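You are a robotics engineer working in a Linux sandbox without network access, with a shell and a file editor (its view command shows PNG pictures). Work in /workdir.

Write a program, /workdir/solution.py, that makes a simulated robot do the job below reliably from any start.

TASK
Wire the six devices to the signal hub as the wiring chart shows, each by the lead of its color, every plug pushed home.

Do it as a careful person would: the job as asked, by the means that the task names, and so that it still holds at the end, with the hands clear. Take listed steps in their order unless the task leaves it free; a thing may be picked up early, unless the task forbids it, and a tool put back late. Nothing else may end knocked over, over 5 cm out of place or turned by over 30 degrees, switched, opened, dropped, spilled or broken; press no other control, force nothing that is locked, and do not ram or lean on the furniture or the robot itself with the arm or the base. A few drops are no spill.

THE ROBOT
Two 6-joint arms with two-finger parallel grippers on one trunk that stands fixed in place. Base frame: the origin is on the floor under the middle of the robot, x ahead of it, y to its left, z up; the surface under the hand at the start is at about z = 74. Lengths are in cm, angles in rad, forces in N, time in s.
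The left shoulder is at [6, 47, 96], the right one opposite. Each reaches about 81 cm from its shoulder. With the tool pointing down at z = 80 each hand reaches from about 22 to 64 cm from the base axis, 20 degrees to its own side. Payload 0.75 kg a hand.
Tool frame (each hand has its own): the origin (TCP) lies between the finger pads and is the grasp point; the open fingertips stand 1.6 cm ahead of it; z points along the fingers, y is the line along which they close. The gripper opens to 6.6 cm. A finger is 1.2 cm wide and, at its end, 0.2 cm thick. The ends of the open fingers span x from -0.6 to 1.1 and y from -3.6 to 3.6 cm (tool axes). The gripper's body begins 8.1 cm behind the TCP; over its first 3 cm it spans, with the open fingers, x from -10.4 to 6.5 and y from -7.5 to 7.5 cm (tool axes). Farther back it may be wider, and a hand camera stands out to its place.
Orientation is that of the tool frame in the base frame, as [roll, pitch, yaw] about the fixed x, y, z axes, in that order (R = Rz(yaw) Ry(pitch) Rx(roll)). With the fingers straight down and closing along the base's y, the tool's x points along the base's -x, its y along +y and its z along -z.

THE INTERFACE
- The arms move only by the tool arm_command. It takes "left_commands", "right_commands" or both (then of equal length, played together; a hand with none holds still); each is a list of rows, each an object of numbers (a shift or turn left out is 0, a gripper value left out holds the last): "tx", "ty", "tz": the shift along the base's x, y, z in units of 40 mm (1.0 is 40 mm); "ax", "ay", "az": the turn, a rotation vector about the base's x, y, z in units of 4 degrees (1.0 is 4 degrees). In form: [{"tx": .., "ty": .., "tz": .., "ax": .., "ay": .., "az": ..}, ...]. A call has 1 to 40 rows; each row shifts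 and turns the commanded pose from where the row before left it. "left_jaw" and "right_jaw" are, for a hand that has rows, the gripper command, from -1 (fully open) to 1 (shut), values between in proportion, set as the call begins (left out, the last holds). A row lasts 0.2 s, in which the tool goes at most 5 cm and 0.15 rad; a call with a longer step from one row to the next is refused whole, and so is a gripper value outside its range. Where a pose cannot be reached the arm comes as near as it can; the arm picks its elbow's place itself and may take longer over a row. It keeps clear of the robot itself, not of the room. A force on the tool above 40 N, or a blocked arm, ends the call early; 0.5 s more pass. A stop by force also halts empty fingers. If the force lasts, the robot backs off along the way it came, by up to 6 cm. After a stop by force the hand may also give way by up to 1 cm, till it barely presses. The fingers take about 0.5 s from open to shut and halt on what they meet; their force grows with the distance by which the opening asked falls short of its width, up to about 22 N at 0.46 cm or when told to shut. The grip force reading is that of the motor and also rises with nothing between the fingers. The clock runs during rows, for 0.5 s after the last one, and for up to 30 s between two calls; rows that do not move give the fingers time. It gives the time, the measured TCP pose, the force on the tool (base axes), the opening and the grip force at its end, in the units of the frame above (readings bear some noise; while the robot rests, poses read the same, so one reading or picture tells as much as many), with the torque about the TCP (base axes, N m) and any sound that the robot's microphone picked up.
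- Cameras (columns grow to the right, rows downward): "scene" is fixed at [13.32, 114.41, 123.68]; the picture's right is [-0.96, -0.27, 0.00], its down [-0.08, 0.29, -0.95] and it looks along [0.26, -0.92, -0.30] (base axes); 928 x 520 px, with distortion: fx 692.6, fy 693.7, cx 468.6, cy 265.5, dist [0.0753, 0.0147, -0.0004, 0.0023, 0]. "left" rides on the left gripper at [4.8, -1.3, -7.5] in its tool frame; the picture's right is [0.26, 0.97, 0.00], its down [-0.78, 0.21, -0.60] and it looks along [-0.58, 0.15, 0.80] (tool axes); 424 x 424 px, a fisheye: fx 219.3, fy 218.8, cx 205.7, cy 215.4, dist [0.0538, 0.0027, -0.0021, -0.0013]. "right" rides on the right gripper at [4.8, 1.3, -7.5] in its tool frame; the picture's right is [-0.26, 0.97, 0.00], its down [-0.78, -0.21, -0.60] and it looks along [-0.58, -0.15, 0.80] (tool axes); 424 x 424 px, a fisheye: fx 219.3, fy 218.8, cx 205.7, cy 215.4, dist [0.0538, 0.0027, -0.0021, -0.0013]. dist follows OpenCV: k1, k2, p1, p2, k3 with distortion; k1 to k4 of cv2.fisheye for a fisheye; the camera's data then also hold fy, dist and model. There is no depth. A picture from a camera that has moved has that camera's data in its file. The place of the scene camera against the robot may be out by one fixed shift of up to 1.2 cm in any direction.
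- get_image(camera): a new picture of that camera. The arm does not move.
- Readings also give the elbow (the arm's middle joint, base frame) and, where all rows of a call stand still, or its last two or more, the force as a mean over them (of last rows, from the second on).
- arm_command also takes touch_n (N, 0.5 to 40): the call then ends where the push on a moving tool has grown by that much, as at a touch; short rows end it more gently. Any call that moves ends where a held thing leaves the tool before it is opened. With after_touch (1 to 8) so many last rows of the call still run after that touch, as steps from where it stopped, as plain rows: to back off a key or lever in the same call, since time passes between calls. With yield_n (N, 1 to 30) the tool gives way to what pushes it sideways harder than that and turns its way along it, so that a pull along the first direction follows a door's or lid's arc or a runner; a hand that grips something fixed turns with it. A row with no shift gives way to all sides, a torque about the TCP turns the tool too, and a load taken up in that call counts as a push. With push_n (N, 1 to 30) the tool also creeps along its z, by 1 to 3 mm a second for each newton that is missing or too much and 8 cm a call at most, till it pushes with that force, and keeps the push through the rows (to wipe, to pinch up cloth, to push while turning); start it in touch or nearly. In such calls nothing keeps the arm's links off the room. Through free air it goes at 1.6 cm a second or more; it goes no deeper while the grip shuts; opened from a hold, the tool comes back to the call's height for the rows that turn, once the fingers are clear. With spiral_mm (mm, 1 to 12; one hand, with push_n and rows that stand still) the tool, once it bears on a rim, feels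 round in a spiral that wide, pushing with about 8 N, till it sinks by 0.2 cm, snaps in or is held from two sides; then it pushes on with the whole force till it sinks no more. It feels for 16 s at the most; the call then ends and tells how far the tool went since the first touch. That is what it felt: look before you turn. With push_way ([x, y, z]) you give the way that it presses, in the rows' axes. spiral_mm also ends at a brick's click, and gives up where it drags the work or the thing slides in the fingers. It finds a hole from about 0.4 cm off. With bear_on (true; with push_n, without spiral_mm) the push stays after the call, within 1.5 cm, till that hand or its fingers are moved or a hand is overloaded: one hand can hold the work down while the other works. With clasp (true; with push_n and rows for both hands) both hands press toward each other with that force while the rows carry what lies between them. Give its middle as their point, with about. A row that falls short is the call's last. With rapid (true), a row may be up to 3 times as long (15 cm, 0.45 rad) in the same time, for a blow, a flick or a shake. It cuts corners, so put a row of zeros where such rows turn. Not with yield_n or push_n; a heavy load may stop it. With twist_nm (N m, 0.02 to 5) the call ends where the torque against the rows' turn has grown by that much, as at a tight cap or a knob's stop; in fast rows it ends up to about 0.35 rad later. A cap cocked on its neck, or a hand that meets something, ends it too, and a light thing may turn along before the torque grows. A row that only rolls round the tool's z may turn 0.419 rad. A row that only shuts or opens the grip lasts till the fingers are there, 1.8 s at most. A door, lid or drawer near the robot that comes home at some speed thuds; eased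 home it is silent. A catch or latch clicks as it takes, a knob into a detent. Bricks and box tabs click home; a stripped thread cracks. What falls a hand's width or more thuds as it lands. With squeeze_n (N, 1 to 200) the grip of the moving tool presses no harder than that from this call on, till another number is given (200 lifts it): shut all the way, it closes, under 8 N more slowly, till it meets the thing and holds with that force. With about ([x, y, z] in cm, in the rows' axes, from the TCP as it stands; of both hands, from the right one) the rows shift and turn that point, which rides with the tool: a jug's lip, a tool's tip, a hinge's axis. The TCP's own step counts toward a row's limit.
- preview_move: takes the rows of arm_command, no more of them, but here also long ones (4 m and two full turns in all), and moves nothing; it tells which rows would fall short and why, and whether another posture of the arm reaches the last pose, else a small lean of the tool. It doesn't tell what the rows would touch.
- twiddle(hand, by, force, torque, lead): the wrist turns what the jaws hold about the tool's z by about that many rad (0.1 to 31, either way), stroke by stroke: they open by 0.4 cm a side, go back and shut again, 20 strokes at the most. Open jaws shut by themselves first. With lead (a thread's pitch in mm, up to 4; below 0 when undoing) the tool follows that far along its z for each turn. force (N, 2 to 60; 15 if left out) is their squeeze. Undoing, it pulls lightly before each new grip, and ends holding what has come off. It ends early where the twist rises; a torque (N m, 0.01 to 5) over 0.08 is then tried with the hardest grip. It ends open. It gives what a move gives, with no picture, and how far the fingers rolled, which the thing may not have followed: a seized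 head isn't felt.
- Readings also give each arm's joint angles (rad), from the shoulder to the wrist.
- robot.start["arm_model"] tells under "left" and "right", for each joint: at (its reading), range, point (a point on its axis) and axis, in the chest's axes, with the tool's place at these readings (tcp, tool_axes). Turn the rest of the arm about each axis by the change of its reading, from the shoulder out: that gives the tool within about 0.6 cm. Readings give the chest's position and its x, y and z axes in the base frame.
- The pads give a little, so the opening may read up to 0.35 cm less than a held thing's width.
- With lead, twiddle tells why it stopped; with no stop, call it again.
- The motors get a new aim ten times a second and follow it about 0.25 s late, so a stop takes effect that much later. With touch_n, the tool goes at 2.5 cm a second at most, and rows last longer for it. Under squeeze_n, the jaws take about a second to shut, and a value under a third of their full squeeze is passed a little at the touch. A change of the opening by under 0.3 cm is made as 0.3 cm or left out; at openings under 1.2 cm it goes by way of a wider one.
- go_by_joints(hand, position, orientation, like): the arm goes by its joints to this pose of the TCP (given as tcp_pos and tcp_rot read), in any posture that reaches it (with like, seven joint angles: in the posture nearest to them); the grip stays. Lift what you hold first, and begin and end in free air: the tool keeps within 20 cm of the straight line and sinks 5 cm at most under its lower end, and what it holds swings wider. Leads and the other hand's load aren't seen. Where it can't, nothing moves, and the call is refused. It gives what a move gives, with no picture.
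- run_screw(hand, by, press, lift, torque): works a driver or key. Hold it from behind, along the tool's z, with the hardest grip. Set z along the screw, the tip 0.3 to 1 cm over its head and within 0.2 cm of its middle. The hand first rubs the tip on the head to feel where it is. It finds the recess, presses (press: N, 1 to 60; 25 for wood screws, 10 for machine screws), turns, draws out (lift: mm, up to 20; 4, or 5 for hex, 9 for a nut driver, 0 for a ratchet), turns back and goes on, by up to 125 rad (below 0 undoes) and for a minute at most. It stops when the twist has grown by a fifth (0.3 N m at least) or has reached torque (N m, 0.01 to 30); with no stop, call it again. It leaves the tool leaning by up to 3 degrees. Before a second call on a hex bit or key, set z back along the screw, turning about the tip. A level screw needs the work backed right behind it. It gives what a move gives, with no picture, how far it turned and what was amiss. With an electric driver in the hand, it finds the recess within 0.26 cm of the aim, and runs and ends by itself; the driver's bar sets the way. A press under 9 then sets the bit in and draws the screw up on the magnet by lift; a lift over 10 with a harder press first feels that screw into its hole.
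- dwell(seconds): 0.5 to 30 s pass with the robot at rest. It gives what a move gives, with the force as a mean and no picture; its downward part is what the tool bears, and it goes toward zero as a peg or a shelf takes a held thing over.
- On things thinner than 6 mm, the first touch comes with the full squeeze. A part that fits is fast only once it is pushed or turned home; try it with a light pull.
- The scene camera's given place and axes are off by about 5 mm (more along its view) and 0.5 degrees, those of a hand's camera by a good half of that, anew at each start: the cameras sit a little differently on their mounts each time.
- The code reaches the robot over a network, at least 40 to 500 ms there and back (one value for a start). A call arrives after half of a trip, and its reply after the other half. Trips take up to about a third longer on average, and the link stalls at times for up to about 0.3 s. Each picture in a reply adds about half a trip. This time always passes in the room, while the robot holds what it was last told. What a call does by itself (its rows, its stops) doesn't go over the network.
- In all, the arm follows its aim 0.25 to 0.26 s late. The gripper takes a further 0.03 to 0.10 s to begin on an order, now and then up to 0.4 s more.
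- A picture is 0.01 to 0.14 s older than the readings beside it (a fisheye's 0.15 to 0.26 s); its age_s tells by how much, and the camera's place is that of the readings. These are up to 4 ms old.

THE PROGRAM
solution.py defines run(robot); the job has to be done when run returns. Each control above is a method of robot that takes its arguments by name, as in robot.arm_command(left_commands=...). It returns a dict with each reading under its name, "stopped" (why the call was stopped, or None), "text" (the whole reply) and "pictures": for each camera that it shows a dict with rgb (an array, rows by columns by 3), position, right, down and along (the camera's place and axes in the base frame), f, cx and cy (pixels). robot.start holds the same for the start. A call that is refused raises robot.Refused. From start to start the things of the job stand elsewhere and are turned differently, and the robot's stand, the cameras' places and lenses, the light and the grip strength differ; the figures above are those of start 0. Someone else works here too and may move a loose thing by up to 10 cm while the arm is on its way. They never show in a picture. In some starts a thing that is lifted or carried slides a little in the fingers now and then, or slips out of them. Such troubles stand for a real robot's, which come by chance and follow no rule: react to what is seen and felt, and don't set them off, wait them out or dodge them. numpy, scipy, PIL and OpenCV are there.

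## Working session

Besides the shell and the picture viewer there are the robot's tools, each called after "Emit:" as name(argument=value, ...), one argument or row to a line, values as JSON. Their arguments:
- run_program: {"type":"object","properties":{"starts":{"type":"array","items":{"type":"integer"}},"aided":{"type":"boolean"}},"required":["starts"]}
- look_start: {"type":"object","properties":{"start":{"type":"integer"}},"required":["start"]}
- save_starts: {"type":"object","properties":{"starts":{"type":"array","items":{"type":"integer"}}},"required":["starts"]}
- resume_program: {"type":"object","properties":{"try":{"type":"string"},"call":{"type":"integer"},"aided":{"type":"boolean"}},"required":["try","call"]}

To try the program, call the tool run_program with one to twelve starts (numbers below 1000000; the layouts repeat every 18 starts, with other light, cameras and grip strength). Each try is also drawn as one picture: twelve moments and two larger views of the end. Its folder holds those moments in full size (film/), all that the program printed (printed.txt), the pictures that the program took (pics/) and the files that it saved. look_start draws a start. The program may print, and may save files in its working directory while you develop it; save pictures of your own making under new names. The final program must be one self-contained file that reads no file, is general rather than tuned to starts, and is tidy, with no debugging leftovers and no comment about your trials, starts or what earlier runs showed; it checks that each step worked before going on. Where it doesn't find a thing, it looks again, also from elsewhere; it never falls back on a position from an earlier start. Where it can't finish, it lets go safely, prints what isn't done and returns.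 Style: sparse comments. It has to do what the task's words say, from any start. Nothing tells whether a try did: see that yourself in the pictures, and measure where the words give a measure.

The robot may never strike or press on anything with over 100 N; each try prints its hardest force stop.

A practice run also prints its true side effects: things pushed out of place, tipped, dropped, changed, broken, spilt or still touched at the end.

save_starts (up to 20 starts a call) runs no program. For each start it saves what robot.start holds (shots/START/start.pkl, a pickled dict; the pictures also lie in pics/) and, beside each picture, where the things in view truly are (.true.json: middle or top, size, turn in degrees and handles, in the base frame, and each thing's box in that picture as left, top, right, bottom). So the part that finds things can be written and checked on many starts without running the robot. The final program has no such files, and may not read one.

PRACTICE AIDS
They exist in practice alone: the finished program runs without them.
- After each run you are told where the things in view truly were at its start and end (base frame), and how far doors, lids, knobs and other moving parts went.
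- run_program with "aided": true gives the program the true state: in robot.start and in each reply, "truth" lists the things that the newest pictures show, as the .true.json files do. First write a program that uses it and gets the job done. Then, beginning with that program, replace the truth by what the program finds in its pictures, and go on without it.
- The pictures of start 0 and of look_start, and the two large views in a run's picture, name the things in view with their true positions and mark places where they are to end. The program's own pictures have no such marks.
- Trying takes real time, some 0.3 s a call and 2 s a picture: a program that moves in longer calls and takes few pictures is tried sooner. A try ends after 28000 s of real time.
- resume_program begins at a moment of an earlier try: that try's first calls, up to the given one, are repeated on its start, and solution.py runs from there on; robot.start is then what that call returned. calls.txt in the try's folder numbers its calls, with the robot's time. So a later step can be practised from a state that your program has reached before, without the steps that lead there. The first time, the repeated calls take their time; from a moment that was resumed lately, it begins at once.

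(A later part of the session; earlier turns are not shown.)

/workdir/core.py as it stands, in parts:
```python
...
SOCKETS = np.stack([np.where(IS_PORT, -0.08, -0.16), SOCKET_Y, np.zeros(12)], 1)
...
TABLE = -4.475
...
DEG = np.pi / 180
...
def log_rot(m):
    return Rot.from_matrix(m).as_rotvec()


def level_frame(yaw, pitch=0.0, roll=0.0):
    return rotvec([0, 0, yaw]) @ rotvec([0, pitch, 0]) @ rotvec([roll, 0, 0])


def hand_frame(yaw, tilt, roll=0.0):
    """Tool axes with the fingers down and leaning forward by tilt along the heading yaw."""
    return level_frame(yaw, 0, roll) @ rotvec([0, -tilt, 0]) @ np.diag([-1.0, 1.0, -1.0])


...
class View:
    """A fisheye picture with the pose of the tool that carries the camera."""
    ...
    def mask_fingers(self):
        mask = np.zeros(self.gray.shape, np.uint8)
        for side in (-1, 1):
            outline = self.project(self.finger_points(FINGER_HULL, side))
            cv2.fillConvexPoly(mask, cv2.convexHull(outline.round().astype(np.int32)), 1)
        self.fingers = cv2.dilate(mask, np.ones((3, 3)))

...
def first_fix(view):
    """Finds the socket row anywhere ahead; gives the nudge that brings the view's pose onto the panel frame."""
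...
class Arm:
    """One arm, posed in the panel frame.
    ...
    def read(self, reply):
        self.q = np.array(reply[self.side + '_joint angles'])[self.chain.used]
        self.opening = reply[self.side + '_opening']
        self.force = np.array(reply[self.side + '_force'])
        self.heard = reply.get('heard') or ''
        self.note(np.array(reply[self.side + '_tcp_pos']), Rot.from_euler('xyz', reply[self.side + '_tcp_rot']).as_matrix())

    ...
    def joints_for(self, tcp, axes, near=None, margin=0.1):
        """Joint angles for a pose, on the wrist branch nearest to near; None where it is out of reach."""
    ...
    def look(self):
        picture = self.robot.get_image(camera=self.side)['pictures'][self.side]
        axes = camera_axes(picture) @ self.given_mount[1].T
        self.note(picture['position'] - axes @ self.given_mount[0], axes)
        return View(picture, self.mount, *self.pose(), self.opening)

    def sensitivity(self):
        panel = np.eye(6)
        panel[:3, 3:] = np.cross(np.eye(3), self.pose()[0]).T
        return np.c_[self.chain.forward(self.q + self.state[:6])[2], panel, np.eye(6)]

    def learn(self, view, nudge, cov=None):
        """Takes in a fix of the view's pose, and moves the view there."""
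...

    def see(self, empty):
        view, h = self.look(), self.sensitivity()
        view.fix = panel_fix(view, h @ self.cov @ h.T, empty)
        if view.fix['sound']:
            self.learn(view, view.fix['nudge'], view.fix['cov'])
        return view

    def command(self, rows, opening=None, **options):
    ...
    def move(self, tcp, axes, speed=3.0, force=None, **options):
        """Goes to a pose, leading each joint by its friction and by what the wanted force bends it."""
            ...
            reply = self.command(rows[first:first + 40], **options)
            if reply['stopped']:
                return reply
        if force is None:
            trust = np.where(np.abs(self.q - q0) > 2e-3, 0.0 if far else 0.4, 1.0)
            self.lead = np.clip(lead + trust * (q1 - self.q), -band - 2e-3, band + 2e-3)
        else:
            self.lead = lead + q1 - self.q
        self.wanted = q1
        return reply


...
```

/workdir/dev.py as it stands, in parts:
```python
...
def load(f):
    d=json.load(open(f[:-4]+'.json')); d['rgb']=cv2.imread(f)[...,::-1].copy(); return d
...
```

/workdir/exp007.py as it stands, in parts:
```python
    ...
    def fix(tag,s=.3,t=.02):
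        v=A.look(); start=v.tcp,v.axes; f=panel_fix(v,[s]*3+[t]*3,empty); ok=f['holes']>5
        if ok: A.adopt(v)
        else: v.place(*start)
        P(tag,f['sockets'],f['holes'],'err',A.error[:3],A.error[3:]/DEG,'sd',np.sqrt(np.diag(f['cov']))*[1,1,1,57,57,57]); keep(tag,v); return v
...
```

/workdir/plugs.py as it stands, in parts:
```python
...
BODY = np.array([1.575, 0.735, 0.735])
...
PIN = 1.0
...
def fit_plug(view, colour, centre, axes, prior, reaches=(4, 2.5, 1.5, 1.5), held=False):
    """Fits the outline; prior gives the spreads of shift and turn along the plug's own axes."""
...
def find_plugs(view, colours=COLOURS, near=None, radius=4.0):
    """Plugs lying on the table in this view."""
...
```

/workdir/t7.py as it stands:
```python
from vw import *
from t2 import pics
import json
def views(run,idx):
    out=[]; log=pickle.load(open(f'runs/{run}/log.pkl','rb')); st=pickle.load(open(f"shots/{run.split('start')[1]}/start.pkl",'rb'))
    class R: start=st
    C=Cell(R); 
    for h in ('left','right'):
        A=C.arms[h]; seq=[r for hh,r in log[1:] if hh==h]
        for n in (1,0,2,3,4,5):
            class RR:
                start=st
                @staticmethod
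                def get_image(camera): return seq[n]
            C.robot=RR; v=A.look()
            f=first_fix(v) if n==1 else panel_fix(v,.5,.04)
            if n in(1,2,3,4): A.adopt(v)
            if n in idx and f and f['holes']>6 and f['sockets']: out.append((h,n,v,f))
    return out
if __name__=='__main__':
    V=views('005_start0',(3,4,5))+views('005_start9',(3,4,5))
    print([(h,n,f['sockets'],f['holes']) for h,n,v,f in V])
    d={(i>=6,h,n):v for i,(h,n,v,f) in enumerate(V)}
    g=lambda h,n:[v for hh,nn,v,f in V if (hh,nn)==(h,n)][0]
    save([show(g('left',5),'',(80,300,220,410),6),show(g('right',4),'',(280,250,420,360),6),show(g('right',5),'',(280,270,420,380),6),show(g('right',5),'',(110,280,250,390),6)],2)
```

View /workdir/start0/pics/000_scene.png

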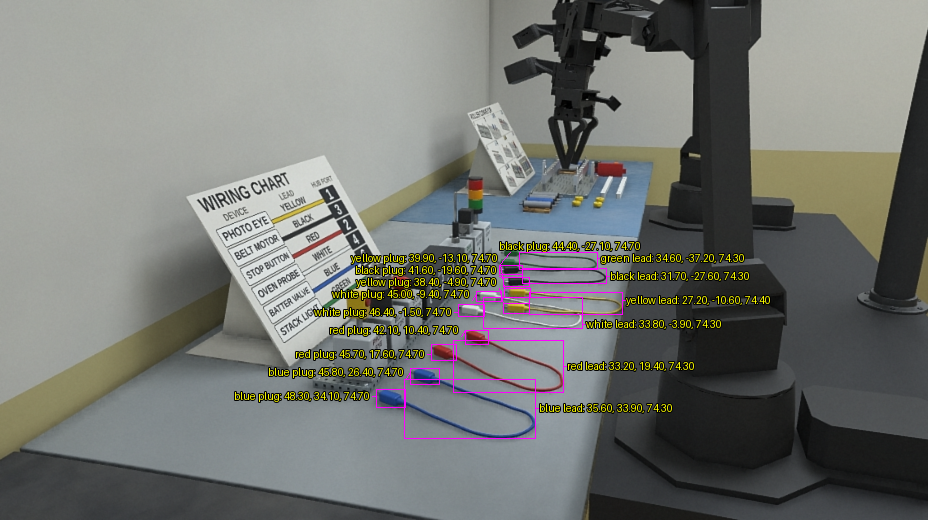

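```bash
cd /workdir; cat solution.py; cat t8.py; cat mont.py; ls runs runs/009_start*/ | head -60; ls shots/0 shots/0/pics; python3 -c "
import json
d=json.load(open('shots/0/pics/000_scene.true.json'))
print(json.dumps(d)[:3000])"
```

```text
import sys,pickle; sys.path.insert(0,'/workdir')
from plugs import *
import os
np.set_printoptions(precision=2,suppress=True,linewidth=200)
def run(robot):
    F=open('log.txt','w'); L=[]; S=int(os.getcwd().split('start')[-1]) if 'start' in os.getcwd() else 0
    def P(*a): print(*a,file=F,flush=True)
    C=Cell(robot); T=30*DEG; empty=set(range(12))
    def go(p,R,**k):
        r=A.move(np.array(p,float),R,**k); q,S=A.pose()
        P('  go',np.array(p),'miss',q-p,log_rot(S@R.T)/DEG,'F',A.force,'open',A.opening,r['stopped'],r['time'],[k+':'+str(r[k]) for k in r if 'sound' in k or 'hear' in k]); return r
    def keep(tag,v,x=None): L.append((tag,A.side,v,A.q.copy(),A.error.copy(),x)); pickle.dump((L,C.moves),open('log.pkl','wb'))
    def fix(tag,s=.3,t=.02):
        v=A.look(); start=v.tcp,v.axes; f=panel_fix(v,[s]*3+[t]*3,empty); ok=f['holes']>5
        if ok: A.adopt(v)
        else: v.place(*start)
        P(tag,f['sockets'],f['holes'],'err',A.error[:3],A.error[3:]/DEG,'sd',np.sqrt(np.diag(f['cov']))*[1,1,1,57,57,57]); keep(tag,v); return v
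    plugs={}
    for side,sg in(('left',1),('right',-1)):
        A=C.arms[side]
        go([-13,10*sg,11],hand_frame(0,45*DEG))
        v=A.look(); f=first_fix(v)
        if sg>0: C.origin[:2]=(A.read_tcp-v.tcp)[:2]
        A.adopt(v); P(C.origin,A.error,f['sockets'],f['holes']); keep('first',v)
        go([-18,30*sg,14],hand_frame(0,20*DEG))
    offs={0:[(0,0),(0,0),(0,0),(0,0)],2:[(.15,0),(0,.15),(-.15,0),(0,-.15)],4:[(.3,0),(0,.3),(-.3,0),(0,-.3)],5:[(.5,0),(0,.5),(0,-.5),(-.5,0)]}[S]
    for (side,colour,k,sock),off in zip((('left','red',0,4),('left','red',1,2),('right','green',1,11),('right','green',0,7)),offs):
        A=C.arms[side]; P('====',side,colour,sock,off); c=[]
        for y in ((14,24,4) if side=='left' else (-30,-20,-38)):
            go([-17,y,8],hand_frame(0,18*DEG),opening=6.6); v=fix('survey',.4,.03)
            c=sorted([p for p in find_plugs(v,[colour]) if p['share']>.8],key=lambda p:abs(p['centre'][1]-SOCKET_Y[sock]))
            if c: break
        if not c: continue
        p=c[0]
        def grasp(p):
            yaw=np.arctan2(p['axes'][1,0],p['axes'][0,0]); c=np.r_[p['centre'][:2],TABLE+BODY[2]]
            return c-level_frame(yaw)@[.55,0,-1.15],hand_frame(yaw,T)
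        for h in (5,2.2):
            g,R=grasp(p); go(g+[0,0,h],R,opening=2.9); v=fix('above')
            c=[q for q in find_plugs(v,[colour],p['centre']) if q['share']>.6]; P('   plug',[(q['centre'],q['share']) for q in c])
            if c: p=c[0]
        g,R=grasp(p); go(g,R,speed=1); v=A.look(); keep('at',v,p)
        A.command([{}]*3,opening=0); t,Rt=A.pose(); P('shut',A.opening,t-g)
        hc=Rt.T@(p['centre']-t)*[1,0,1]; hR=hand_frame(0,T).T
        go(g+[0,0,5],R)
        def inhand(v,wide=1):
            f=fit_plug(v,colour,v.tcp+v.axes@hc,v.axes@hR,np.array([.2,.05,.2,.005,.08,.01])*wide,(4,2.5,1.5,1.5),held=True)
            c,r=v.axes.T@(f['centre']-v.tcp),v.axes.T@f['axes']; L[-1]=L[-1][:5]+(f,)
            P('   hand',hand_frame(0,T)@c,log_rot(hand_frame(0,T)@r)/DEG,round(f['share'],2),f['count'],'sd',np.sqrt(np.diag(f['cov']))*[1,1,1,57,57,57],'tip',f['centre']+f['axes'][:,0]*(BODY[0]+PIN)-SOCKETS[sock],'rot',log_rot(f['axes'])/DEG); return c,r
        def at(d): R=hR.T; return SOCKETS[sock]+[-d-BODY[0]-PIN,off[0],off[1]]-R@hc,R
        for d in (4,2.5,1.4,.6):
            go(*at(d)); hc,hR=inhand(fix(f'd{d}',.3 if d==4 else .12,.02 if d==4 else .006))
        def rep(r): t,Rt=A.pose(); P('      tip',t+Rt@(hc+hR[:,0]*(BODY[0]+PIN))-SOCKETS[sock],A.force,r['time'],r['stopped'],[l for l in r['text'].split('\n') if not l.startswith(('left_','right_','chest','time','left joints'))])
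        rep(go(*at(.05)))
        rep(A.command([{}]*3,push_n=16,spiral_mm=6,push_way=[1,0,0]))
        inhand(fix('pushed',.15,.01))
        rep(A.command([{}]*2)); A.command([{}]*2,opening=2.4); t,Rt=A.pose(); fix('open',.15,.01)
        go(t+[-1.5,0,3],Rt); v=fix('off'); empty.discard(sock)
        f=fit_plug(v,colour,SOCKETS[sock]-[BODY[0],0,0],np.eye(3),[.4,.1,.1,.1,.1,.1],(5,3,1.5,1.5)); P('   seat',f['centre']-SOCKETS[sock],log_rot(f['axes'])/DEG,f['share']); L[-1]=L[-1][:5]+(f,); keep('end',v)
        if sock in(2,7): go([-18,30*(1 if side=='left' else -1),14],hand_frame(0,20*DEG))
    robot.get_image(camera='scene')
from t7 import *
import plugs
from plugs import *
import glob
def truth(s):
    T={}
    for f in glob.glob(f'shots/{s}/pics/*.true.json'):
        for t in json.load(open(f))['things']:
            if 'plug' in t['name']: T[tuple(t['centre'])]=t
    return list(T.values())
def drawfit(v,F):
    def d(im,tr):
        for f in F:
            for p,e,g in zip(v.project(f['centre']+f['points']@f['axes'].T),f['edges'],f['good']):
                cv2.circle(im,tr(p),12,(0,255,255) if g else (255,0,255),-1,shift=4)
    return d
if __name__=='__main__':
    OB=[]
    for s in (0,2,4,5,9,15):
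        V=views(f'005_start{s}',(1,2,3,4,5)); T=truth(s)
        # panel origin by coarse search on colour
        best=(-1e9,None)
        for ox in np.arange(50.5,55,.25):
            for oy in np.arange(-8,0,.25):
                sc=0
                for h,n,v,f in V:
                    if n>2: continue
                    for t in T:
                        c=t['name'].split()[0]
                        if c in('white','black'): continue
                        P=np.array([t['centre'][0]-ox,t['centre'][1]-oy,-3.5])+np.array([[a,b,0] for a in (-1.2,0,1.2) for b in (-.6,0,.6)])@level_frame((t['yaw']+90)*DEG).T
                        uv=v.project(P)
                        if v.inside(uv).all(): sc+=(v.rgb[uv[:,1].astype(int),uv[:,0].astype(int)]@COLOURS[c]).sum()
                if sc>best[0]: best=(sc,(ox,oy))
        ox,oy=best[1]; print(s,ox,oy)
        for h,n,v,f in V:
            for k,t in enumerate(T):
                c=np.array([t['centre'][0]-ox,t['centre'][1]-oy,-3.5]); 
                if not v.inside(v.project(c),35) or np.linalg.norm(c-v.eye)>22: continue
                F=fit_plug(v,t['name'].split()[0],c,level_frame((t['yaw']+90)*DEG),[.5,.5,.1,.002,.002,.1],(6,4,2.5,1.5,1.5))
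                if F['share']>.6: OB.append((s,k,t,v,F,n))
    pickle.dump(OB,open('tmp/OB.pkl','wb')); print(len(OB),np.mean([o[4]['share'] for o in OB]))
import sys,glob
from PIL import Image, ImageDraw
def mont(files,out,cols=3,size=636,rot=True,crop=None):
    rows=(len(files)+cols-1)//cols
    W=None
    for i,f in enumerate(files):
        im=Image.open(f).convert('RGB')
        if rot and im.size==(424,424): im=im.rotate(180)
        if crop: im=im.crop(crop)
        h=int(size*im.size[1]/im.size[0])
        im=im.resize((size,h),Image.LANCZOS)
        if W is None: W=Image.new('RGB',(cols*size,rows*h)); H=h
        ImageDraw.Draw(im).text((4,4),f.split('/')[-1],fill=(255,0,255))
        W.paste(im,((i%cols)*size,(i//cols)*H))
    W.save(out)
if __name__=='__main__':
    import argparse
    a=argparse.ArgumentParser(); a.add_argument('files',nargs='+'); a.add_argument('-o',default='tmp/m.png'); a.add_argument('-c',type=int,default=3); a.add_argument('-s',type=int,default=636); a.add_argument('--crop')
    a=a.parse_args()
    mont(a.files,a.o,a.c,a.s,crop=tuple(map(int,a.crop.split(','))) if a.crop else None)
runs:
002_start1
003_start0
004_start0
004_start1
005_start0
005_start15
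005_start2
005_start4
005_start5
005_start9
006_start2
006_start4
007_start0
007_start2
007_start4
007_start5
008_start0
008_start2
008_start4
009_start0
009_start2
009_start4
009_start5

runs/009_start0/:
calls.txt
film
film.png
log.pkl
log.txt
pics
printed.txt
solution.py

runs/009_start2/:
calls.txt
film
film.png
log.pkl
log.txt
pics
printed.txt
solution.py

runs/009_start4/:
calls.txt
film
film.png
log.pkl
log.txt
pics
printed.txt
solution.py

runs/009_start5/:
calls.txt
film
film.png
log.pkl
shots/0:
pics
start.pkl

shots/0/pics:
000_left.json
000_left.png
000_left.true.json
000_right.json
000_right.png
000_right.true.json
000_scene.json
000_scene.png
000_scene.true.json
{"time_s": 0.0, "things": [{"name": "yellow lead", "centre": [27.2, -10.6, 74.4], "corners": [[37.6, -13.4, 74.7], [36.0, -5.0, 74.7], [20.7, -8.2, 74.4], [20.8, -14.7, 74.2]], "top_z": 74.7, "box": [529, 292, 622, 314]}, {"name": "yellow plug", "centre": [38.4, -4.9, 74.7], "size": [1.5, 1.5, 5.2], "yaw": -86.0, "tilt": 90, "foot_top_z": [74.0, 75.5], "box": [503, 303, 529, 313]}, {"name": "yellow plug", "centre": [39.9, -13.1, 74.7], "size": [1.5, 1.5, 5.2], "yaw": -81.0, "tilt": 90, "foot_top_z": [74.0, 75.5], "box": [504, 288, 530, 297]}, {"name": "black lead", "centre": [31.7, -27.6, 74.3], "corners": [[42.2, -27.9, 74.7], [39.4, -20.4, 74.7], [24.2, -27.2, 74.2], [26.7, -32.8, 74.2]], "top_z": 74.7, "box": [522, 268, 606, 283]}, {"name": "black plug", "centre": [41.6, -19.6, 74.7], "size": [1.5, 1.5, 5.2], "yaw": -70.0, "tilt": 90, "foot_top_z": [74.0, 75.5], "box": [503, 277, 529, 286]}, {"name": "black plug", "centre": [44.4, -27.1, 74.7], "size": [1.5, 1.5, 5.2], "yaw": -70.0, "tilt": 90, "foot_top_z": [74.0, 75.5], "box": [499, 265, 522, 274]}, {"name": "red lead", "centre": [33.2, 19.4, 74.3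], "corners": [[43.6, 18.6, 74.7], [27.9, 24.9, 74.2], [26.2, 19.7, 74.2], [40.0, 11.5, 74.7]], "top_z": 74.7, "box": [453, 340, 563, 392]}, {"name": "red plug", "centre": [45.7, 17.6, 74.7], "size": [1.5, 1.5, 5.2], "yaw": -117.0, "tilt": 90, "foot_top_z": [74.0, 75.5], "box": [431, 344, 456, 360]}, {"name": "red plug", "centre": [42.1, 10.4, 74.7], "size": [1.5, 1.5, 5.2], "yaw": -117.0, "tilt": 90, "foot_top_z": [74.0, 75.5], "box": [465, 330, 488, 344]}, {"name": "white lead", "centre": [33.8, -3.9, 74.3], "corners": [[44.0, -1.2, 74.7], [27.4, 0.1, 74.2], [26.8, -6.0, 74.2], [42.6, -9.3, 74.7]], "top_z": 74.7, "box": [483, 297, 582, 328]}, {"name": "white plug", "centre": [46.4, -1.5, 74.7], "size": [1.5, 1.5, 5.2], "yaw": -97.0, "tilt": 90, "foot_top_z": [74.0, 75.5], "box": [458, 304, 484, 316]}, {"name": "white plug", "centre": [45.0, -9.4, 74.7], "size": [1.5, 1.5, 5.2], "yaw": -92.0, "tilt": 90, "foot_top_z": [74.0, 75.5], "box": [476, 291, 501, 301]}, {"name": "blue lead", "centre": [35.6, 33.9, 74.3], "corners": [[46.0, 34.8, 74.7], [29.7, 38.2, 74.2], [27.9, 33.2, 74.2], [43.6, 27.2, 74.7]], "top_z": 74.7, "box": [404, 379, 535, 438]}, {"name": "blue plug", "centre": [48.3, 34.1, 74.7], "size": [1.5, 1.5, 5.2], "yaw": -108.0, "tilt": 90, "foot_top_z": [74.0, 75.5], "box": [376, 389, 405, 407]}, {"name": "blue plug", "centre": [45.8, 26.4, 74.7], "size": [1.5, 1.5, 5.2], "yaw": -108.0, "tilt": 90, "foot_top_z": [74.0, 75.5], "box": [410, 368, 439, 384]}, {"name": "green lead", "centre": [34.6, -37.2, 74.3], "corners": [[44.7, -40.0, 74.7], [43.8, -32.0, 74.7], [27.4, -35.1, 74.2], [28.5, -41.1, 74.2]], "top_z": 74.7, "box": [519, 252, 597, 269]}]}
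```

```bash
cd /workdir; mkdir -p old; mv t[0-9]*.py core_old.py exp007.py dev.py old/; cat > k1.py <<'E'
import pickle,numpy as np
from core import *
np.set_printoptions(precision=2,suppress=True,linewidth=200)
class R: pass
r=R(); r.start=pickle.load(open('shots/0/start.pkl','rb'))
A={s:Arm(r,s) for s in('left','right')}
print(A['left'].chain.range.T, A['left'].chain.points, A['left'].q)
for ox,oy in((52,-4),(54.5,-7),(50.5,0)):
  print('origin',ox,oy)
  for i in range(12):
    a=A['left' if i<5 else 'right']; a.state[6:8]=52-ox,-oy
    out=[]
    for t in (30,38,44,50):
        q=a.joints_for(SOCKETS[i]+[-2.1,0,1.15],hand_frame(0,t*DEG)); out.append('None' if q is None else str(q[2:]))
    print(i,*out)
E
python3 k1.py; for s in $(seq 0 17); do python3 - <<E
import json,glob
T={}
for f in glob.glob('shots/$s/pics/*.true.json'):
    for t in json.load(open(f))['things']:
        if 'plug' in t['name']: T[tuple(t['centre'])]=t
print($s,' '.join('%s(%d,%d,%d)'%(t['name'][:3],t['centre'][0],t['centre'][1],t['yaw']+90) for t in sorted(T.values(),key=lambda t:-t['centre'][1])))
E
done
```

```text
[[-3.05 -1.82  0.03 -3.05 -1.83 -3.05]
 [ 3.05  1.22  3.11  3.05  2.2   3.05]] [[  6.02  46.99  91.22]
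 [  6.02  46.99  96.02]
 [ 12.6   35.5  123.59]
 [ 22.49  18.21 125.41]
 [ 27.44   9.57 126.33]
 [ 27.31   9.77 115.86]] [1.05 0.25 1.23 0.   1.68 1.04]
origin 52 -4
0 [ 1.96 -0.82  0.33  1.23] [ 2.05 -1.5   0.32  1.93] [ 2.1  -1.91  0.4   2.36] [ 2.14  0.99 -0.52 -0.53]
1 [ 1.76 -0.73  0.48  1.26] [ 1.85 -1.18  0.44  1.72] [ 1.9  -1.51  0.48  2.07] [ 1.94 -1.77  0.56  2.34]
2 [ 1.5  -0.63  0.65  1.25] [ 1.58 -0.95  0.59  1.57] [ 1.63 -1.21  0.59  1.83] [ 1.67 -1.44  0.64  2.07]
3 [ 1.12 -0.54  0.85  1.2 ] [ 1.22 -0.78  0.77  1.43] [ 1.27 -0.98  0.75  1.62] [ 1.32 -1.18  0.76  1.82]
4 [ 0.89 -0.51  0.97  1.17] [ 1.01 -0.72  0.87  1.37] [ 1.08 -0.9   0.84  1.53] [ 1.13 -1.08  0.83  1.71]
5 [ 0.97 -0.52  0.93  1.18] [ 1.09 -0.74  0.84  1.39] [ 1.15 -0.92  0.81  1.56] [ 1.2  -1.11  0.8   1.74]
6 [ 1.18 -0.55  0.82  1.21] [ 1.28 -0.8   0.75  1.45] [ 1.33 -1.01  0.73  1.65] [ 1.38 -1.21  0.74  1.85]
7 [ 1.35 -0.59  0.73  1.23] [ 1.44 -0.87  0.67  1.51] [ 1.49 -1.1   0.66  1.74] [ 1.53 -1.32  0.68  1.96]
8 [ 1.49 -0.63  0.65  1.25] [ 1.58 -0.95  0.59  1.56] [ 1.63 -1.2   0.6   1.82] [ 1.67 -1.44  0.64  2.06]
9 [ 1.76 -0.72  0.48  1.26] [ 1.85 -1.17  0.44  1.72] [ 1.9  -1.5   0.48  2.06] [ 1.94 -1.76  0.56  2.33]
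10 [ 1.96 -0.82  0.34  1.23] [ 2.05 -1.49  0.32  1.92] [ 2.1  -1.9   0.4   2.35] [ 2.14  0.99 -0.52 -0.53]
11 [ 2.09 -0.84  0.2   1.09] [ 2.18  1.15 -0.22 -0.88] [ 2.24  0.74 -0.35 -0.46] [ 2.28  0.57 -0.51 -0.28]
origin 54.5 -7
0 [ 1.8  -0.69  0.41  1.13] [ 1.89 -1.25  0.35  1.7 ] [ 1.94 -1.68  0.39  2.13] [ 1.99 -1.97  0.49  2.44]
1 [ 1.58 -0.63  0.56  1.17] [ 1.67 -1.01  0.49  1.55] [ 1.72 -1.33  0.5   1.87] [ 1.77 -1.6   0.55  2.16]
2 [ 1.26 -0.55  0.75  1.16] [ 1.36 -0.83  0.66  1.43] [ 1.42 -1.07  0.64  1.66] [ 1.47 -1.3   0.66  1.89]
3 [ 0.76 -0.48  1.01  1.09] [ 0.91 -0.69  0.89  1.29] [ 0.99 -0.86  0.83  1.46] [ 1.05 -1.05  0.81  1.63]
4 None None [ 0.7  -0.78  0.96  1.34] [ 0.78 -0.95  0.91  1.5 ]
5 [ 1.04 -0.51  0.87  1.13] [ 1.15 -0.75  0.77  1.36] [ 1.22 -0.95  0.74  1.55] [ 1.27 -1.16  0.73  1.75]
6 [ 1.22 -0.55  0.77  1.15] [ 1.32 -0.81  0.69  1.41] [ 1.38 -1.04  0.66  1.63] [ 1.43 -1.27  0.67  1.86]
7 [ 1.37 -0.58  0.69  1.16] [ 1.47 -0.88  0.61  1.46] [ 1.53 -1.14  0.59  1.72] [ 1.57 -1.38  0.62  1.97]
8 [ 1.5  -0.61  0.61  1.16] [ 1.6  -0.95  0.54  1.51] [ 1.65 -1.25  0.53  1.81] [ 1.7  -1.51  0.58  2.08]
9 [ 1.75 -0.68  0.45  1.14] [ 1.84 -1.18  0.39  1.65] [ 1.89 -1.57  0.42  2.05] [ 1.94 -1.87  0.5   2.36]
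10 [ 1.92 -0.71  0.31  1.04] [ 2.01 -1.5   0.26  1.84] [ 2.07  1.13 -0.34 -0.78] [ 2.12  0.86 -0.47 -0.49]
11 [ 2.02 -0.58  0.19  0.74] [ 2.12  1.09 -0.15 -0.91] [ 2.18  0.58 -0.29 -0.39] [ 2.22  0.42 -0.46 -0.23]
origin 50.5 0
0 [ 2.09 -0.94  0.25  1.3 ] [ 2.18 -1.8   0.28  2.18] [ 2.23  0.96 -0.39 -0.57] [ 2.27  0.77 -0.54 -0.36]
1 [ 1.93 -0.83  0.4   1.33] [ 2.01 -1.38  0.38  1.9 ] [ 2.06 -1.73  0.45  2.26] [ 2.1  -1.96  0.56  2.52]
2 [ 1.69 -0.71  0.55  1.32] [ 1.77 -1.09  0.52  1.71] [ 1.82 -1.37  0.54  2.  ] [ 1.86 -1.61  0.61  2.25]
3 [ 1.38 -0.61  0.73  1.28] [ 1.46 -0.89  0.67  1.55] [ 1.52 -1.11  0.67  1.78] [ 1.55 -1.32  0.7   1.99]
4 [ 1.21 -0.57  0.82  1.25] [ 1.3  -0.82  0.75  1.49] [ 1.36 -1.02  0.74  1.69] [ 1.4  -1.22  0.76  1.88]
5 [ 0.73 -0.49  1.07  1.17] [ 0.87 -0.69  0.96  1.35] [ 0.94 -0.86  0.92  1.5 ] [ 1.   -1.02  0.9   1.65]
6 [ 1.01 -0.53  0.93  1.22] [ 1.11 -0.75  0.85  1.43] [ 1.17 -0.93  0.82  1.6 ] [ 1.22 -1.11  0.82  1.77]
7 [ 1.21 -0.57  0.82  1.25] [ 1.3  -0.82  0.76  1.49] [ 1.36 -1.02  0.74  1.68] [ 1.4  -1.21  0.76  1.88]
8 [ 1.38 -0.61  0.73  1.28] [ 1.46 -0.88  0.68  1.55] [ 1.51 -1.11  0.67  1.77] [ 1.55 -1.32  0.7   1.98]
9 [ 1.69 -0.71  0.55  1.32] [ 1.77 -1.09  0.52  1.7 ] [ 1.82 -1.37  0.54  1.99] [ 1.86 -1.6   0.61  2.24]
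10 [ 1.93 -0.83  0.4   1.33] [ 2.01 -1.37  0.39  1.89] [ 2.06 -1.72  0.45  2.25] [ 2.1  -1.96  0.56  2.51]
11 [ 2.09 -0.94  0.26  1.29] [ 2.18 -1.79  0.28  2.16] [ 2.23  0.97 -0.39 -0.58] [ 2.27  0.78 -0.54 -0.37]
0 blu(48,34,-18) blu(45,26,-18) red(45,17,-27) red(42,10,-27) whi(46,-1,-7) yel(38,-4,4) whi(45,-9,-2) yel(39,-13,9) bla(41,-19,20) bla(44,-27,20)
1 blu(39,32,-13) blu(38,24,-13) red(42,19,4) red(42,12,6) whi(45,6,-13) whi(44,-1,-16) yel(40,-6,-19) bla(48,-11,-13) yel(37,-13,-20) bla(46,-19,-13)
2 blu(41,33,-19) blu(38,25,-19) red(47,10,-19) whi(43,6,0) red(41,1,-13) whi(43,-1,0) yel(42,-4,0) yel(42,-12,0) bla(38,-19,-10) bla(37,-27,-13)
3 blu(44,33,19) blu(48,25,19) red(45,19,-13) red(43,12,-17) whi(44,2,4) whi(45,-5,4) bla(43,-10,-2) yel(47,-14,-5) bla(43,-18,-3) yel(45,-22,-8)
4 blu(38,32,-13) blu(37,24,-13) red(46,18,-13) whi(44,15,-2) red(44,10,-13) whi(46,6,2) yel(45,-7,-28) yel(41,-14,-26) bla(47,-14,-25) bla(45,-22,-22)
5 blu(47,35,-29) blu(43,28,-29) red(40,18,29) red(43,10,24) whi(47,6,-3) whi(47,-1,3) yel(45,-5,4) bla(45,-9,7) yel(46,-13,4) bla(46,-17,7)
6 blu(47,26,10) blu(48,18,10) red(41,18,-35) red(37,11,-35) whi(43,5,-7) yel(43,1,0) whi(42,-2,-7) yel(43,-6,0) bla(46,-11,-7) bla(45,-19,-7)
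7 blu(38,32,-7) blu(37,24,-7) red(44,19,5) red(45,12,5) whi(39,0,-10) yel(48,-6,-5) whi(37,-8,-8) yel(47,-14,-5) bla(40,-19,-5) bla(40,-27,-5)
8 blu(44,30,-34) blu(40,24,-34) red(43,19,5) red(44,11,5) whi(39,-3,34) whi(49,-8,34) yel(46,-14,-5) bla(43,-18,-1) yel(42,-22,1) bla(43,-26,1)
9 blu(49,33,-25) blu(46,26,-25) red(36,19,20) red(38,11,20) whi(48,5,-1) yel(47,2,-1) whi(48,-2,-5) yel(47,-5,-1) bla(48,-15,-7) bla(47,-23,-7)
10 blu(45,35,-14) blu(43,27,-14) red(43,19,-9) red(42,11,-9) yel(39,1,5) whi(47,1,13) yel(40,-6,5) whi(49,-6,13) bla(44,-10,3) bla(44,-18,2)
11 blu(40,33,-32) blu(36,27,-32) red(49,18,-1) red(48,10,-1) whi(39,3,-3) whi(39,-4,-3) yel(46,-6,-1) yel(46,-14,-2) bla(49,-18,-15) bla(46,-26,-15)
12 blu(42,33,36) blu(47,26,36) red(40,18,0) red(41,10,-2) whi(49,5,-14) yel(40,-5,-16) bla(44,-10,5) yel(37,-13,-16) bla(45,-18,5) gre(43,-30,-3)
13 blu(39,30,8) blu(40,22,8) red(48,17,-30) red(44,10,-30) whi(46,-1,13) yel(40,-5,8) whi(48,-8,12) yel(40,-13,9) bla(47,-18,-25) bla(43,-25,-27)
14 blu(39,34,36) blu(43,27,36) red(41,19,-4) red(41,11,-5) whi(46,6,4) whi(43,-1,7) yel(45,-5,-17) yel(43,-13,-16) bla(37,-17,16) bla(39,-25,16)
15 blu(45,36,-31) blu(41,29,-31) red(48,19,-12) red(47,11,-12) whi(37,5,1) yel(46,2,-2) whi(37,-2,1) yel(45,-5,-2) bla(44,-20,34) bla(48,-27,33)
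16 blu(45,28,15) blu(47,20,15) whi(48,13,5) red(46,9,8) whi(49,6,5) red(47,2,8) yel(45,-5,-18) yel(42,-13,-18) bla(42,-19,-1) bla(42,-27,-1)
17 blu(37,34,35) blu(42,27,35) red(45,9,1) whi(39,6,-2) red(45,1,1) whi(39,-1,-1) yel(40,-7,29) yel(44,-14,32) bla(42,-19,-18) bla(39,-27,-18)
```

```bash
cd /workdir; cat > skills.py <<'E'
from plugs import *

TILT = 44 * DEG
GRIP = np.array([0.55, 0.0, -1.15])
PICK_OPENING = 2.9
TIP = BODY[0] + PIN
LYING = TABLE + BODY[2]
CARRY_Z = 4.5


def log(*words):
    pass


def heading(axes):
    return np.arctan2(axes[1, 0], axes[0, 0])


def grasp_pose(centre, yaw, tilt):
    return centre - level_frame(yaw) @ GRIP, hand_frame(yaw, tilt)


class Failed(Exception):
    pass


class Hold:
    """A plug's pose in the tool frame."""

    def __init__(self, colour, centre, axes):
        self.colour, self.centre, self.axes = colour, centre, axes

    def tool_pose(self, centre, axes):
        tool = axes @ self.axes.T
        return centre - tool @ self.centre, tool

    def plug_pose(self, tcp, tool):
        return tcp + tool @ self.centre, tool @ self.axes

    def refit(self, view):
        fit = fit_plug(view, self.colour, *self.plug_pose(view.tcp, view.axes), [.2, .05, .2, .005, .08, .01], held=True)
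        view.plugs = [fit]
        if fit['share'] > 0.6:
            self.centre, self.axes = view.axes.T @ (fit['centre'] - view.tcp), view.axes.T @ fit['axes']
        return fit['share']


class Hand(Arm):
    """An arm's skills at the panel."""

    def __init__(self, robot, side, empty):
        super().__init__(robot, side)
        self.empty = empty

    def miss(self, tcp, axes):
        now = self.pose()
        return np.linalg.norm(now[0] - tcp) + 10 * np.linalg.norm(log_rot(now[1] @ axes.T))

    def go(self, tcp, axes, within=1.5, **options):
        tcp = np.asarray(tcp, float)
        for _ in range(3):
            reply = self.move(tcp, axes, **options)
            log('   go', self.side, tcp, 'miss %.2f' % self.miss(tcp, axes), self.q[3:], self.force.round(), reply['stopped'] or '', self.heard)
            if reply['stopped']:
                raise Failed(reply['stopped'])
            if self.miss(tcp, axes) < within:
                return

    def travel(self, tcp, axes, height=7.0, **options):
        here, tool = self.pose()
        tcp = np.asarray(tcp, float)
        if np.linalg.norm((tcp - here)[:2]) > 3:
            if here[2] < height - 2:
                self.go([min(here[0], -5), here[1], height], tool, 3)
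            if tcp[2] < height - 2:
                self.go([min(tcp[0], -6), tcp[1], height], axes, 2, speed=4.5, **options)
        self.go(tcp, axes, speed=4, **options)

    def view(self):
        view = self.see(self.empty)
        log('   see', view.fix['sockets'], view.fix['holes'], view.fix['sound'], view.fix['nudge'] * [1, 1, 1, 57, 57, 57], '%.1f' % view.fix['surprise'], view)
        return view

    def find_panel(self):
        for place in ([-13, 10, 11], [-17, 6, 12], [-17, 16, 9], [-10, 4, 13], [-20, 10, 8]):
            self.go(np.multiply(place, [1, self.sign, 1]), hand_frame(0, 45 * DEG), speed=4.5)
            view = self.look()
            nudge = first_fix(view)
            if nudge is not None:
                self.learn(view, nudge, np.diag([0.2] * 3 + [0.01] * 3) ** 2)
                if self.see(self.empty, view).fix['sound']:
                    log('panel', self.state[:6] / DEG, self.state[6:12], view)
                    return
        raise Failed('the hub was not found')

    def rest(self):
        self.travel([-17, 21 * self.sign, 15], hand_frame(0, 5 * DEG), opening=6.6)

    def spot(self, plug):
        view = self.view()
        view.plugs = [p for p in find_plugs(view, [plug['colour']], plug['centre']) if p['share'] > 0.6]
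        log('   spot', [(p['centre'], round(heading(p['axes']) / DEG), round(p['share'], 2), round(p['score'], 2)) for p in view.plugs])
        if not view.plugs:
            raise Failed('the plug is not where it was')
        return min(view.plugs, key=lambda p: np.linalg.norm(p['centre'] - plug['centre']))

    def pick(self, plug, tilt=TILT):
        for height in (6, 2.5):
            tcp, axes = grasp_pose(plug['centre'], heading(plug['axes']), tilt)
            self.travel(tcp + [0, 0, height], axes, opening=PICK_OPENING)
            plug = self.spot(plug)
        centre = np.r_[plug['centre'][:2], LYING]
        tcp, axes = grasp_pose(centre, heading(plug['axes']), tilt)
        self.go(tcp, axes, 0.4, speed=1)
        self.command([{}] * 3, opening=0)
        here, tool = self.pose()
        log('   shut', self.opening, here - tcp)
        if not 1.1 < self.opening < 1.65:
            self.let_go()
            raise Failed('the grip missed')
        return Hold(plug['colour'], tool.T @ (centre - here) * [1, 0, 1], hand_frame(0, tilt).T)

    def let_go(self, opening=PICK_OPENING):
        self.command([{}] * 2, opening=opening)
        here, tool = self.pose()
        self.go(here + [0, 0, 4] - 1.5 * level_frame(heading(tool @ np.diag([-1, 1, -1])))[:, 0], tool, 3)

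    def carry(self, hold, centre, yaw):
        self.travel(*hold.tool_pose(np.asarray(centre, float), level_frame(yaw)), height=CARRY_Z)

    def lay(self, hold, spot, yaw):
        self.carry(hold, [*spot, LYING + 1.5], yaw)
        hold.refit(self.view())
        self.go(*hold.tool_pose(np.array([*spot, LYING + 0.1]), level_frame(yaw)), speed=1)
        self.let_go()

    def tip(self, hold, socket):
        centre, axes = hold.plug_pose(*self.pose())
        return centre + TIP * axes[:, 0] - SOCKETS[socket]

    def insert(self, hold, socket):
        def pose(depth, aside=(0, 0)):
            return hold.tool_pose(SOCKETS[socket] + [depth - TIP, *aside], np.eye(3))

        def push(depth, force, aside=(0, 0)):
            reply = self.move(*pose(depth, aside), speed=0.4, force=np.array([force, 0, 0.0]))
            log('   push', force, self.tip(hold, socket), self.force.round(), reply['stopped'] or '', self.heard)
            return reply

        self.carry(hold, SOCKETS[socket] - [4 + TIP, 0, 0], 0)
        for gap in (2, 0.8, 0.4):
            share = hold.refit(self.view())
            log('   hold', '%.2f' % share, hand_frame(0, TILT) @ hold.centre, log_rot(hand_frame(0, TILT) @ hold.axes) / DEG, 'tip', self.tip(hold, socket))
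            self.go(*pose(-gap), speed=1.5)
        log('   tip', self.tip(hold, socket))
        push(0.1, 0)
        push(0.5, 4)
        if self.tip(hold, socket)[0] < 0.25:
            reply = self.command([{}] * 3, push_n=8, spiral_mm=5, push_way=[1, 0, 0])
            log('   spiral', self.tip(hold, socket), self.force.round(), reply['stopped'], self.heard)
        aside = self.tip(hold, socket)[1:]
        for force in (6, 11, 16, 21, 26):
            if 'snap' in self.heard or push(1.0, force, aside)['stopped']:
                break
        self.move(*self.pose(), force=np.zeros(3))
        self.let_go(2.4)
        view = self.view()
        view.plugs = [fit_plug(view, hold.colour, SOCKETS[socket] - [BODY[0], 0, 0], np.eye(3), [.4, .05, .05, .1, .03, .03], (5, 3, 1.5, 1.5))]
        fit = view.plugs[0]
        log('   seat', fit['centre'] - SOCKETS[socket], log_rot(fit['axes']) / DEG, '%.2f' % fit['share'])
        return fit['share'] > 0.6 and fit['centre'][0] - SOCKETS[socket, 0] > -BODY[0] - 0.25
E
python3 - <<'E'
s=open('/workdir/core.py').read()
s=s.replace("""    def see(self, empty):
        view, h = self.look(), self.sensitivity()
""","""    def see(self, empty, view=None):
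        view, h = view or self.look(), self.sensitivity()
""")
s=s.replace("        self.wanted = q1\n","")
open('/workdir/core.py','w').write(s)
E
cat > dbg.py <<'E'
import sys,os,pickle,numpy as np,skills,core
np.set_printoptions(precision=2,suppress=True,linewidth=200,legacy='1.25')
VIEWS=[]
def start(robot,*mods):
    F=open('log.txt','w')
    def log(*a):
        a=list(a)
        for i,x in enumerate(a):
            if isinstance(x,core.View):
                if not any(x is v for v in VIEWS): VIEWS.append(x)
                a[i]='#%d'%[x is v for v in VIEWS].index(True)
        print(*a,file=F,flush=True)
    for m in (skills,)+mods: m.log=log
    try: S=int(os.getcwd().split('start')[-1].split('_')[0])
    except ValueError: S=-1
    return log,S
def finish():
    out=[]
    for v in VIEWS:
        d=dict(v.__dict__); d['rgb']=v.rgb.astype(np.uint8); d.pop('gray'); d.pop('fingers'); out.append(d)
    pickle.dump(out,open('views.pkl','wb'))
def load(run):
    V=[]
    for d in pickle.load(open(f'/workdir/runs/{run}/views.pkl','rb')):
        v=core.View.__new__(core.View); v.__dict__.update(d); v.rgb=v.rgb.astype(np.float32); v.gray=v.rgb.mean(2); v.mask_fingers(); V.append(v)
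    return V
E
cat > solution.py <<'E'
import sys,traceback; sys.path.insert(0,'/workdir')
from skills import *
import dbg
def run(robot):
    log,S=dbg.start(robot)
    try: main(robot,log,S)
    except Exception: log(traceback.format_exc())
    dbg.finish()
def main(robot,log,S):
    empty=set(range(12)); H={s:Hand(robot,s,empty) for s in('left','right')}; L,R=H['left'],H['right']
    L.find_panel(); L.rest(); R.state[6:12]=L.state[6:12]; R.find_panel(); R.rest()
    def survey():
        P=[]
        for h in (L,R):
            v=h.view(); v.plugs=[p for p in find_plugs(v) if p['score']>.75]; v.survey=True
            P+=v.plugs
        out=[]
        for p in sorted(P,key=lambda p:p['range']):
            if all(q['colour']!=p['colour'] or np.linalg.norm(q['centre']-p['centre'])>2.5 for q in out): out.append(p)
        out.sort(key=lambda p:-p['centre'][1]); robot.get_image(camera='scene')
        log('SURVEY',' '.join('%s(%d,%d,%d)'%(p['colour'][:3],*p['centre'][:2],heading(p['axes'])/DEG) for p in out)); return out
    plan={0:[(L,'blue',-1,(-17,0)),(R,'blue',-1,10),(L,'blue',0,(-17,0)),(R,'blue',0,8)],
          7:[(R,'black',0,(-17,8)),(L,'black',0,1),(R,'black',-1,5),(R,'green',-1,11),(R,'green',0,7)],
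          13:[(R,'black',0,5),(R,'black',-1,(-17,8)),(L,'black',0,1),(L,'red',0,2),(L,'red',-1,4)],
          14:[(R,'white',-1,9),(R,'yellow',0,(-17,8)),(L,'yellow',0,0),(L,'white',0,(-17,2)),(R,'white',0,6)]}[S]
    for h,colour,k,to in plan:
        P=[p for p in survey() if p['colour']==colour and p['centre'][0]<-2.5]
        log('====',h.side,colour,k,to)
        if not P: continue
        try:
            hold=h.pick(P[k])
            if isinstance(to,int):
                if h.insert(hold,to): empty.discard(to)
            else: h.lay(hold,to,0)
        except (Failed,OutOfReach) as e:
            log('FAILED',repr(e)); h.let_go()
        h.rest()
    survey()
E
```

```text
(no output)
```

Emit:
run_program(
  starts=[0,7,13,14],
)

```text
start 0: the program ran to its end; ended at 4 s after 2 calls; force stops 0; side effects: none; picture: runs/010_start0/film.png
truly, at the start (base frame, cm): yellow lead middle [27.2, -10.6, 74.4]; yellow plug middle [38.4, -4.9, 74.7], turned -86.0 degrees; yellow plug middle [39.9, -13.1, 74.7], turned -81.0 degrees; black lead middle [31.7, -27.6, 74.3]; black plug middle [41.6, -19.6, 74.7], turned -70.0 degrees; black plug middle [44.4, -27.1, 74.7], turned -70.0 degrees; red lead middle [33.2, 19.4, 74.3]; red plug middle [45.7, 17.6, 74.7], turned -117.0 degrees; red plug middle [42.1, 10.4, 74.7], turned -117.0 degrees; white lead middle [33.8, -3.9, 74.3]; white plug middle [46.4, -1.5, 74.7], turned -97.0 degrees; white plug middle [45.0, -9.4, 74.7], turned -92.0 degrees; blue lead middle [35.6, 33.9, 74.3]; blue plug middle [48.3, 34.1, 74.7], turned -108.0 degrees; blue plug middle [45.8, 26.4, 74.7], turned -108.0 degrees; green lead middle [34.6, -37.2, 74.3]
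truly, at the end (base frame, cm): yellow lead middle [27.2, -10.6, 74.4]; yellow plug middle [38.4, -4.9, 74.7], turned -86.0 degrees; yellow plug middle [39.9, -13.1, 74.7], turned -81.0 degrees; black lead middle [31.7, -27.6, 74.3]; black plug middle [41.6, -19.6, 74.7], turned -70.0 degrees; black plug middle [44.4, -27.1, 74.7], turned -70.0 degrees; red lead middle [33.2, 19.4, 74.3]; red plug middle [45.7, 17.6, 74.7], turned -117.0 degrees; red plug middle [42.1, 10.4, 74.7], turned -117.0 degrees; white lead middle [33.8, -3.9, 74.3]; white plug middle [46.4, -1.5, 74.7], turned -97.0 degrees; white plug middle [45.0, -9.4, 74.7], turned -92.0 degrees; blue lead middle [35.6, 33.9, 74.3]; blue plug middle [48.3, 34.1, 74.7], turned -108.0 degrees; blue plug middle [45.8, 26.4, 74.7], turned -108.0 degrees; green lead middle [34.6, -37.2, 74.3]

start 7: the program ran to its end; ended at 4 s after 2 calls; force stops 0; side effects: none; picture: runs/010_start7/film.png
truly, at the start (base frame, cm): yellow lead middle [36.1, -9.4, 74.3]; yellow plug middle [48.4, -6.4, 74.7], turned -95.0 degrees; yellow plug middle [47.8, -14.3, 74.7], turned -95.0 degrees; black lead middle [28.4, -22.7, 74.3]; black plug middle [40.8, -19.7, 74.7], turned -95.0 degrees; black plug middle [40.1, -27.7, 74.7], turned -95.0 degrees; red lead middle [32.9, 14.8, 74.3]; red plug middle [44.5, 19.9, 74.7], turned -85.0 degrees; red plug middle [45.2, 12.0, 74.7], turned -85.0 degrees; white lead middle [27.0, -2.7, 74.4]; white plug middle [39.9, -0.7, 74.7], turned -100.0 degrees; white plug middle [37.9, -8.9, 74.8], turned -98.0 degrees; blue lead middle [26.1, 30.2, 74.3]; blue plug middle [38.5, 32.8, 74.7], turned -97.0 degrees; blue plug middle [37.5, 24.8, 74.7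], turned -97.0 degrees; green lead middle [40.4, -47.3, 74.3]
truly, at the end (base frame, cm): yellow lead middle [36.1, -9.4, 74.3]; yellow plug middle [48.4, -6.4, 74.7], turned -95.0 degrees; yellow plug middle [47.8, -14.3, 74.7], turned -95.0 degrees; black lead middle [28.4, -22.7, 74.3]; black plug middle [40.8, -19.7, 74.7], turned -95.0 degrees; black plug middle [40.1, -27.7, 74.7], turned -95.0 degrees; red lead middle [32.9, 14.8, 74.3]; red plug middle [44.5, 19.9, 74.7], turned -85.0 degrees; red plug middle [45.2, 12.0, 74.7], turned -85.0 degrees; white lead middle [27.0, -2.7, 74.4]; white plug middle [39.9, -0.7, 74.7], turned -100.0 degrees; white plug middle [37.9, -8.9, 74.8], turned -98.0 degrees; blue lead middle [26.1, 30.2, 74.3]; blue plug middle [38.5, 32.8, 74.7], turned -97.0 degrees; blue plug middle [37.5, 24.8, 74.7], turned -97.0 degrees; green lead middle [40.4, -47.3, 74.3]

start 13: the program ran to its end; ended at 3 s after 2 calls; force stops 0; side effects: none; picture: runs/010_start13/film.png
truly, at the start (base frame, cm): yellow lead middle [28.6, -11.0, 74.5]; yellow plug middle [40.1, -5.4, 74.7], turned -82.0 degrees; yellow plug middle [40.9, -13.4, 74.8], turned -81.0 degrees; black lead middle [34.6, -16.9, 74.4]; black plug middle [47.2, -18.7, 74.7], turned -115.0 degrees; black plug middle [43.7, -25.8, 74.7], turned -117.0 degrees; red lead middle [35.5, 17.0, 74.3]; red plug middle [48.9, 17.8, 74.7], turned -120.0 degrees; red plug middle [44.9, 10.9, 74.7], turned -120.0 degrees; white lead middle [35.9, -7.9, 74.4]; white plug middle [46.5, -1.0, 74.7], turned -77.0 degrees; white plug middle [48.7, -8.7, 74.7], turned -78.0 degrees; blue lead middle [27.8, 24.4, 74.3]; blue plug middle [39.2, 30.1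, 74.7], turned -82.0 degrees; blue plug middle [40.3, 22.2, 74.7], turned -82.0 degrees; green lead middle [30.2, -29.0, 74.3]
truly, at the end (base frame, cm): yellow lead middle [28.6, -11.0, 74.5]; yellow plug middle [40.1, -5.4, 74.7], turned -82.0 degrees; yellow plug middle [40.9, -13.4, 74.8], turned -81.0 degrees; black lead middle [34.6, -16.9, 74.4]; black plug middle [47.2, -18.7, 74.7], turned -115.0 degrees; black plug middle [43.7, -25.8, 74.7], turned -117.0 degrees; red lead middle [35.5, 17.0, 74.3]; red plug middle [48.9, 17.8, 74.7], turned -120.0 degrees; red plug middle [44.9, 10.9, 74.7], turned -120.0 degrees; white lead middle [35.9, -7.9, 74.4]; white plug middle [46.5, -1.0, 74.7], turned -77.0 degrees; white plug middle [48.7, -8.7, 74.7], turned -78.0 degrees; blue lead middle [27.8, 24.4, 74.3]; blue plug middle [39.2, 30.1, 74.7], turned -82.0 degrees; blue plug middle [40.3, 22.2, 74.7], turned -82.0 degrees; green lead middle [30.2, -29.0, 74.3]

start 14: the program ran to its end; ended at 3 s after 2 calls; force stops 0; side effects: none; picture: runs/010_start14/film.png
truly, at the start (base frame, cm): yellow lead middle [33.1, -6.1, 74.4]; yellow plug middle [45.6, -5.7, 74.7], turned -107.0 degrees; yellow plug middle [43.8, -13.2, 74.7], turned -106.0 degrees; black lead middle [27.2, -25.0, 74.3]; black plug middle [37.7, -17.9, 74.7], turned -74.0 degrees; black plug middle [39.9, -25.6, 74.7], turned -74.0 degrees; red lead middle [29.4, 16.6, 74.5]; red plug middle [41.8, 19.7, 74.8], turned -94.0 degrees; red plug middle [41.1, 11.8, 74.7], turned -95.0 degrees; white lead middle [33.1, 2.5, 74.4]; white plug middle [46.5, 6.3, 74.7], turned -86.0 degrees; white plug middle [43.6, -1.1, 74.8], turned -83.0 degrees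; blue lead middle [31.8, 23.9, 74.3]; blue plug middle [39.2, 34.3, 74.7], turned -54.0 degrees; blue plug middle [43.9, 27.8, 74.7], turned -54.0 degrees; green lead middle [31.0, -37.5, 74.3]
truly, at the end (base frame, cm): yellow lead middle [33.1, -6.1, 74.4]; yellow plug middle [45.6, -5.7, 74.7], turned -107.0 degrees; yellow plug middle [43.8, -13.2, 74.7], turned -106.0 degrees; black lead middle [27.2, -25.0, 74.3]; black plug middle [37.7, -17.9, 74.7], turned -74.0 degrees; black plug middle [39.9, -25.6, 74.7], turned -74.0 degrees; red lead middle [29.4, 16.6, 74.5]; red plug middle [41.8, 19.7, 74.8], turned -94.0 degrees; red plug middle [41.1, 11.8, 74.7], turned -95.0 degrees; white lead middle [33.1, 2.5, 74.4]; white plug middle [46.5, 6.3, 74.7], turned -86.0 degrees; white plug middle [43.6, -1.1, 74.8], turned -83.0 degrees; blue lead middle [31.8, 23.9, 74.3]; blue plug middle [39.2, 34.3, 74.7], turned -54.0 degrees; blue plug middle [43.9, 27.8, 74.7], turned -54.0 degrees; green lead middle [31.0, -37.5, 74.3]
```

```bash
cd /workdir; cat runs/010_start0/log.txt; tail -4 runs/010_start7/log.txt
```

```text
   go left [-13.  10.  11.] miss 0.75 [-1.04  0.82  1.79] [-0. -2.  4.]  
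Traceback (most recent call last):
  File "solution.py", line 6, in run
    try: main(robot,log,S)
         ~~~~^^^^^^^^^^^^^
  File "solution.py", line 11, in main
    L.find_panel(); L.rest(); R.state[6:12]=L.state[6:12]; R.find_panel(); R.rest()
    ~~~~~~~~~~~~^^
  File "/workdir/skills.py", line 91, in find_panel
    if self.see(self.empty, view).fix['sound']:
       ~~~~~~~~^^^^^^^^^^^^^^^^^^
  File "/workdir/core.py", line 424, in see
    view.fix = panel_fix(view, h @ self.cov @ h.T, empty)
               ~~~~~~~~~^^^^^^^^^^^^^^^^^^^^^^^^^^^^^^^^^
  File "/workdir/core.py", line 264, in panel_fix
    start, root = (view.tcp, view.axes), np.linalg.cholesky(prior)
                                         ~~~~~~~~~~~~~~~~~~^^^^^^^
numpy.linalg.LinAlgError: Matrix is not positive definite

    raise LinAlgError("Matrix is not positive definite")
numpy.linalg.LinAlgError: Matrix is not positive definite
```

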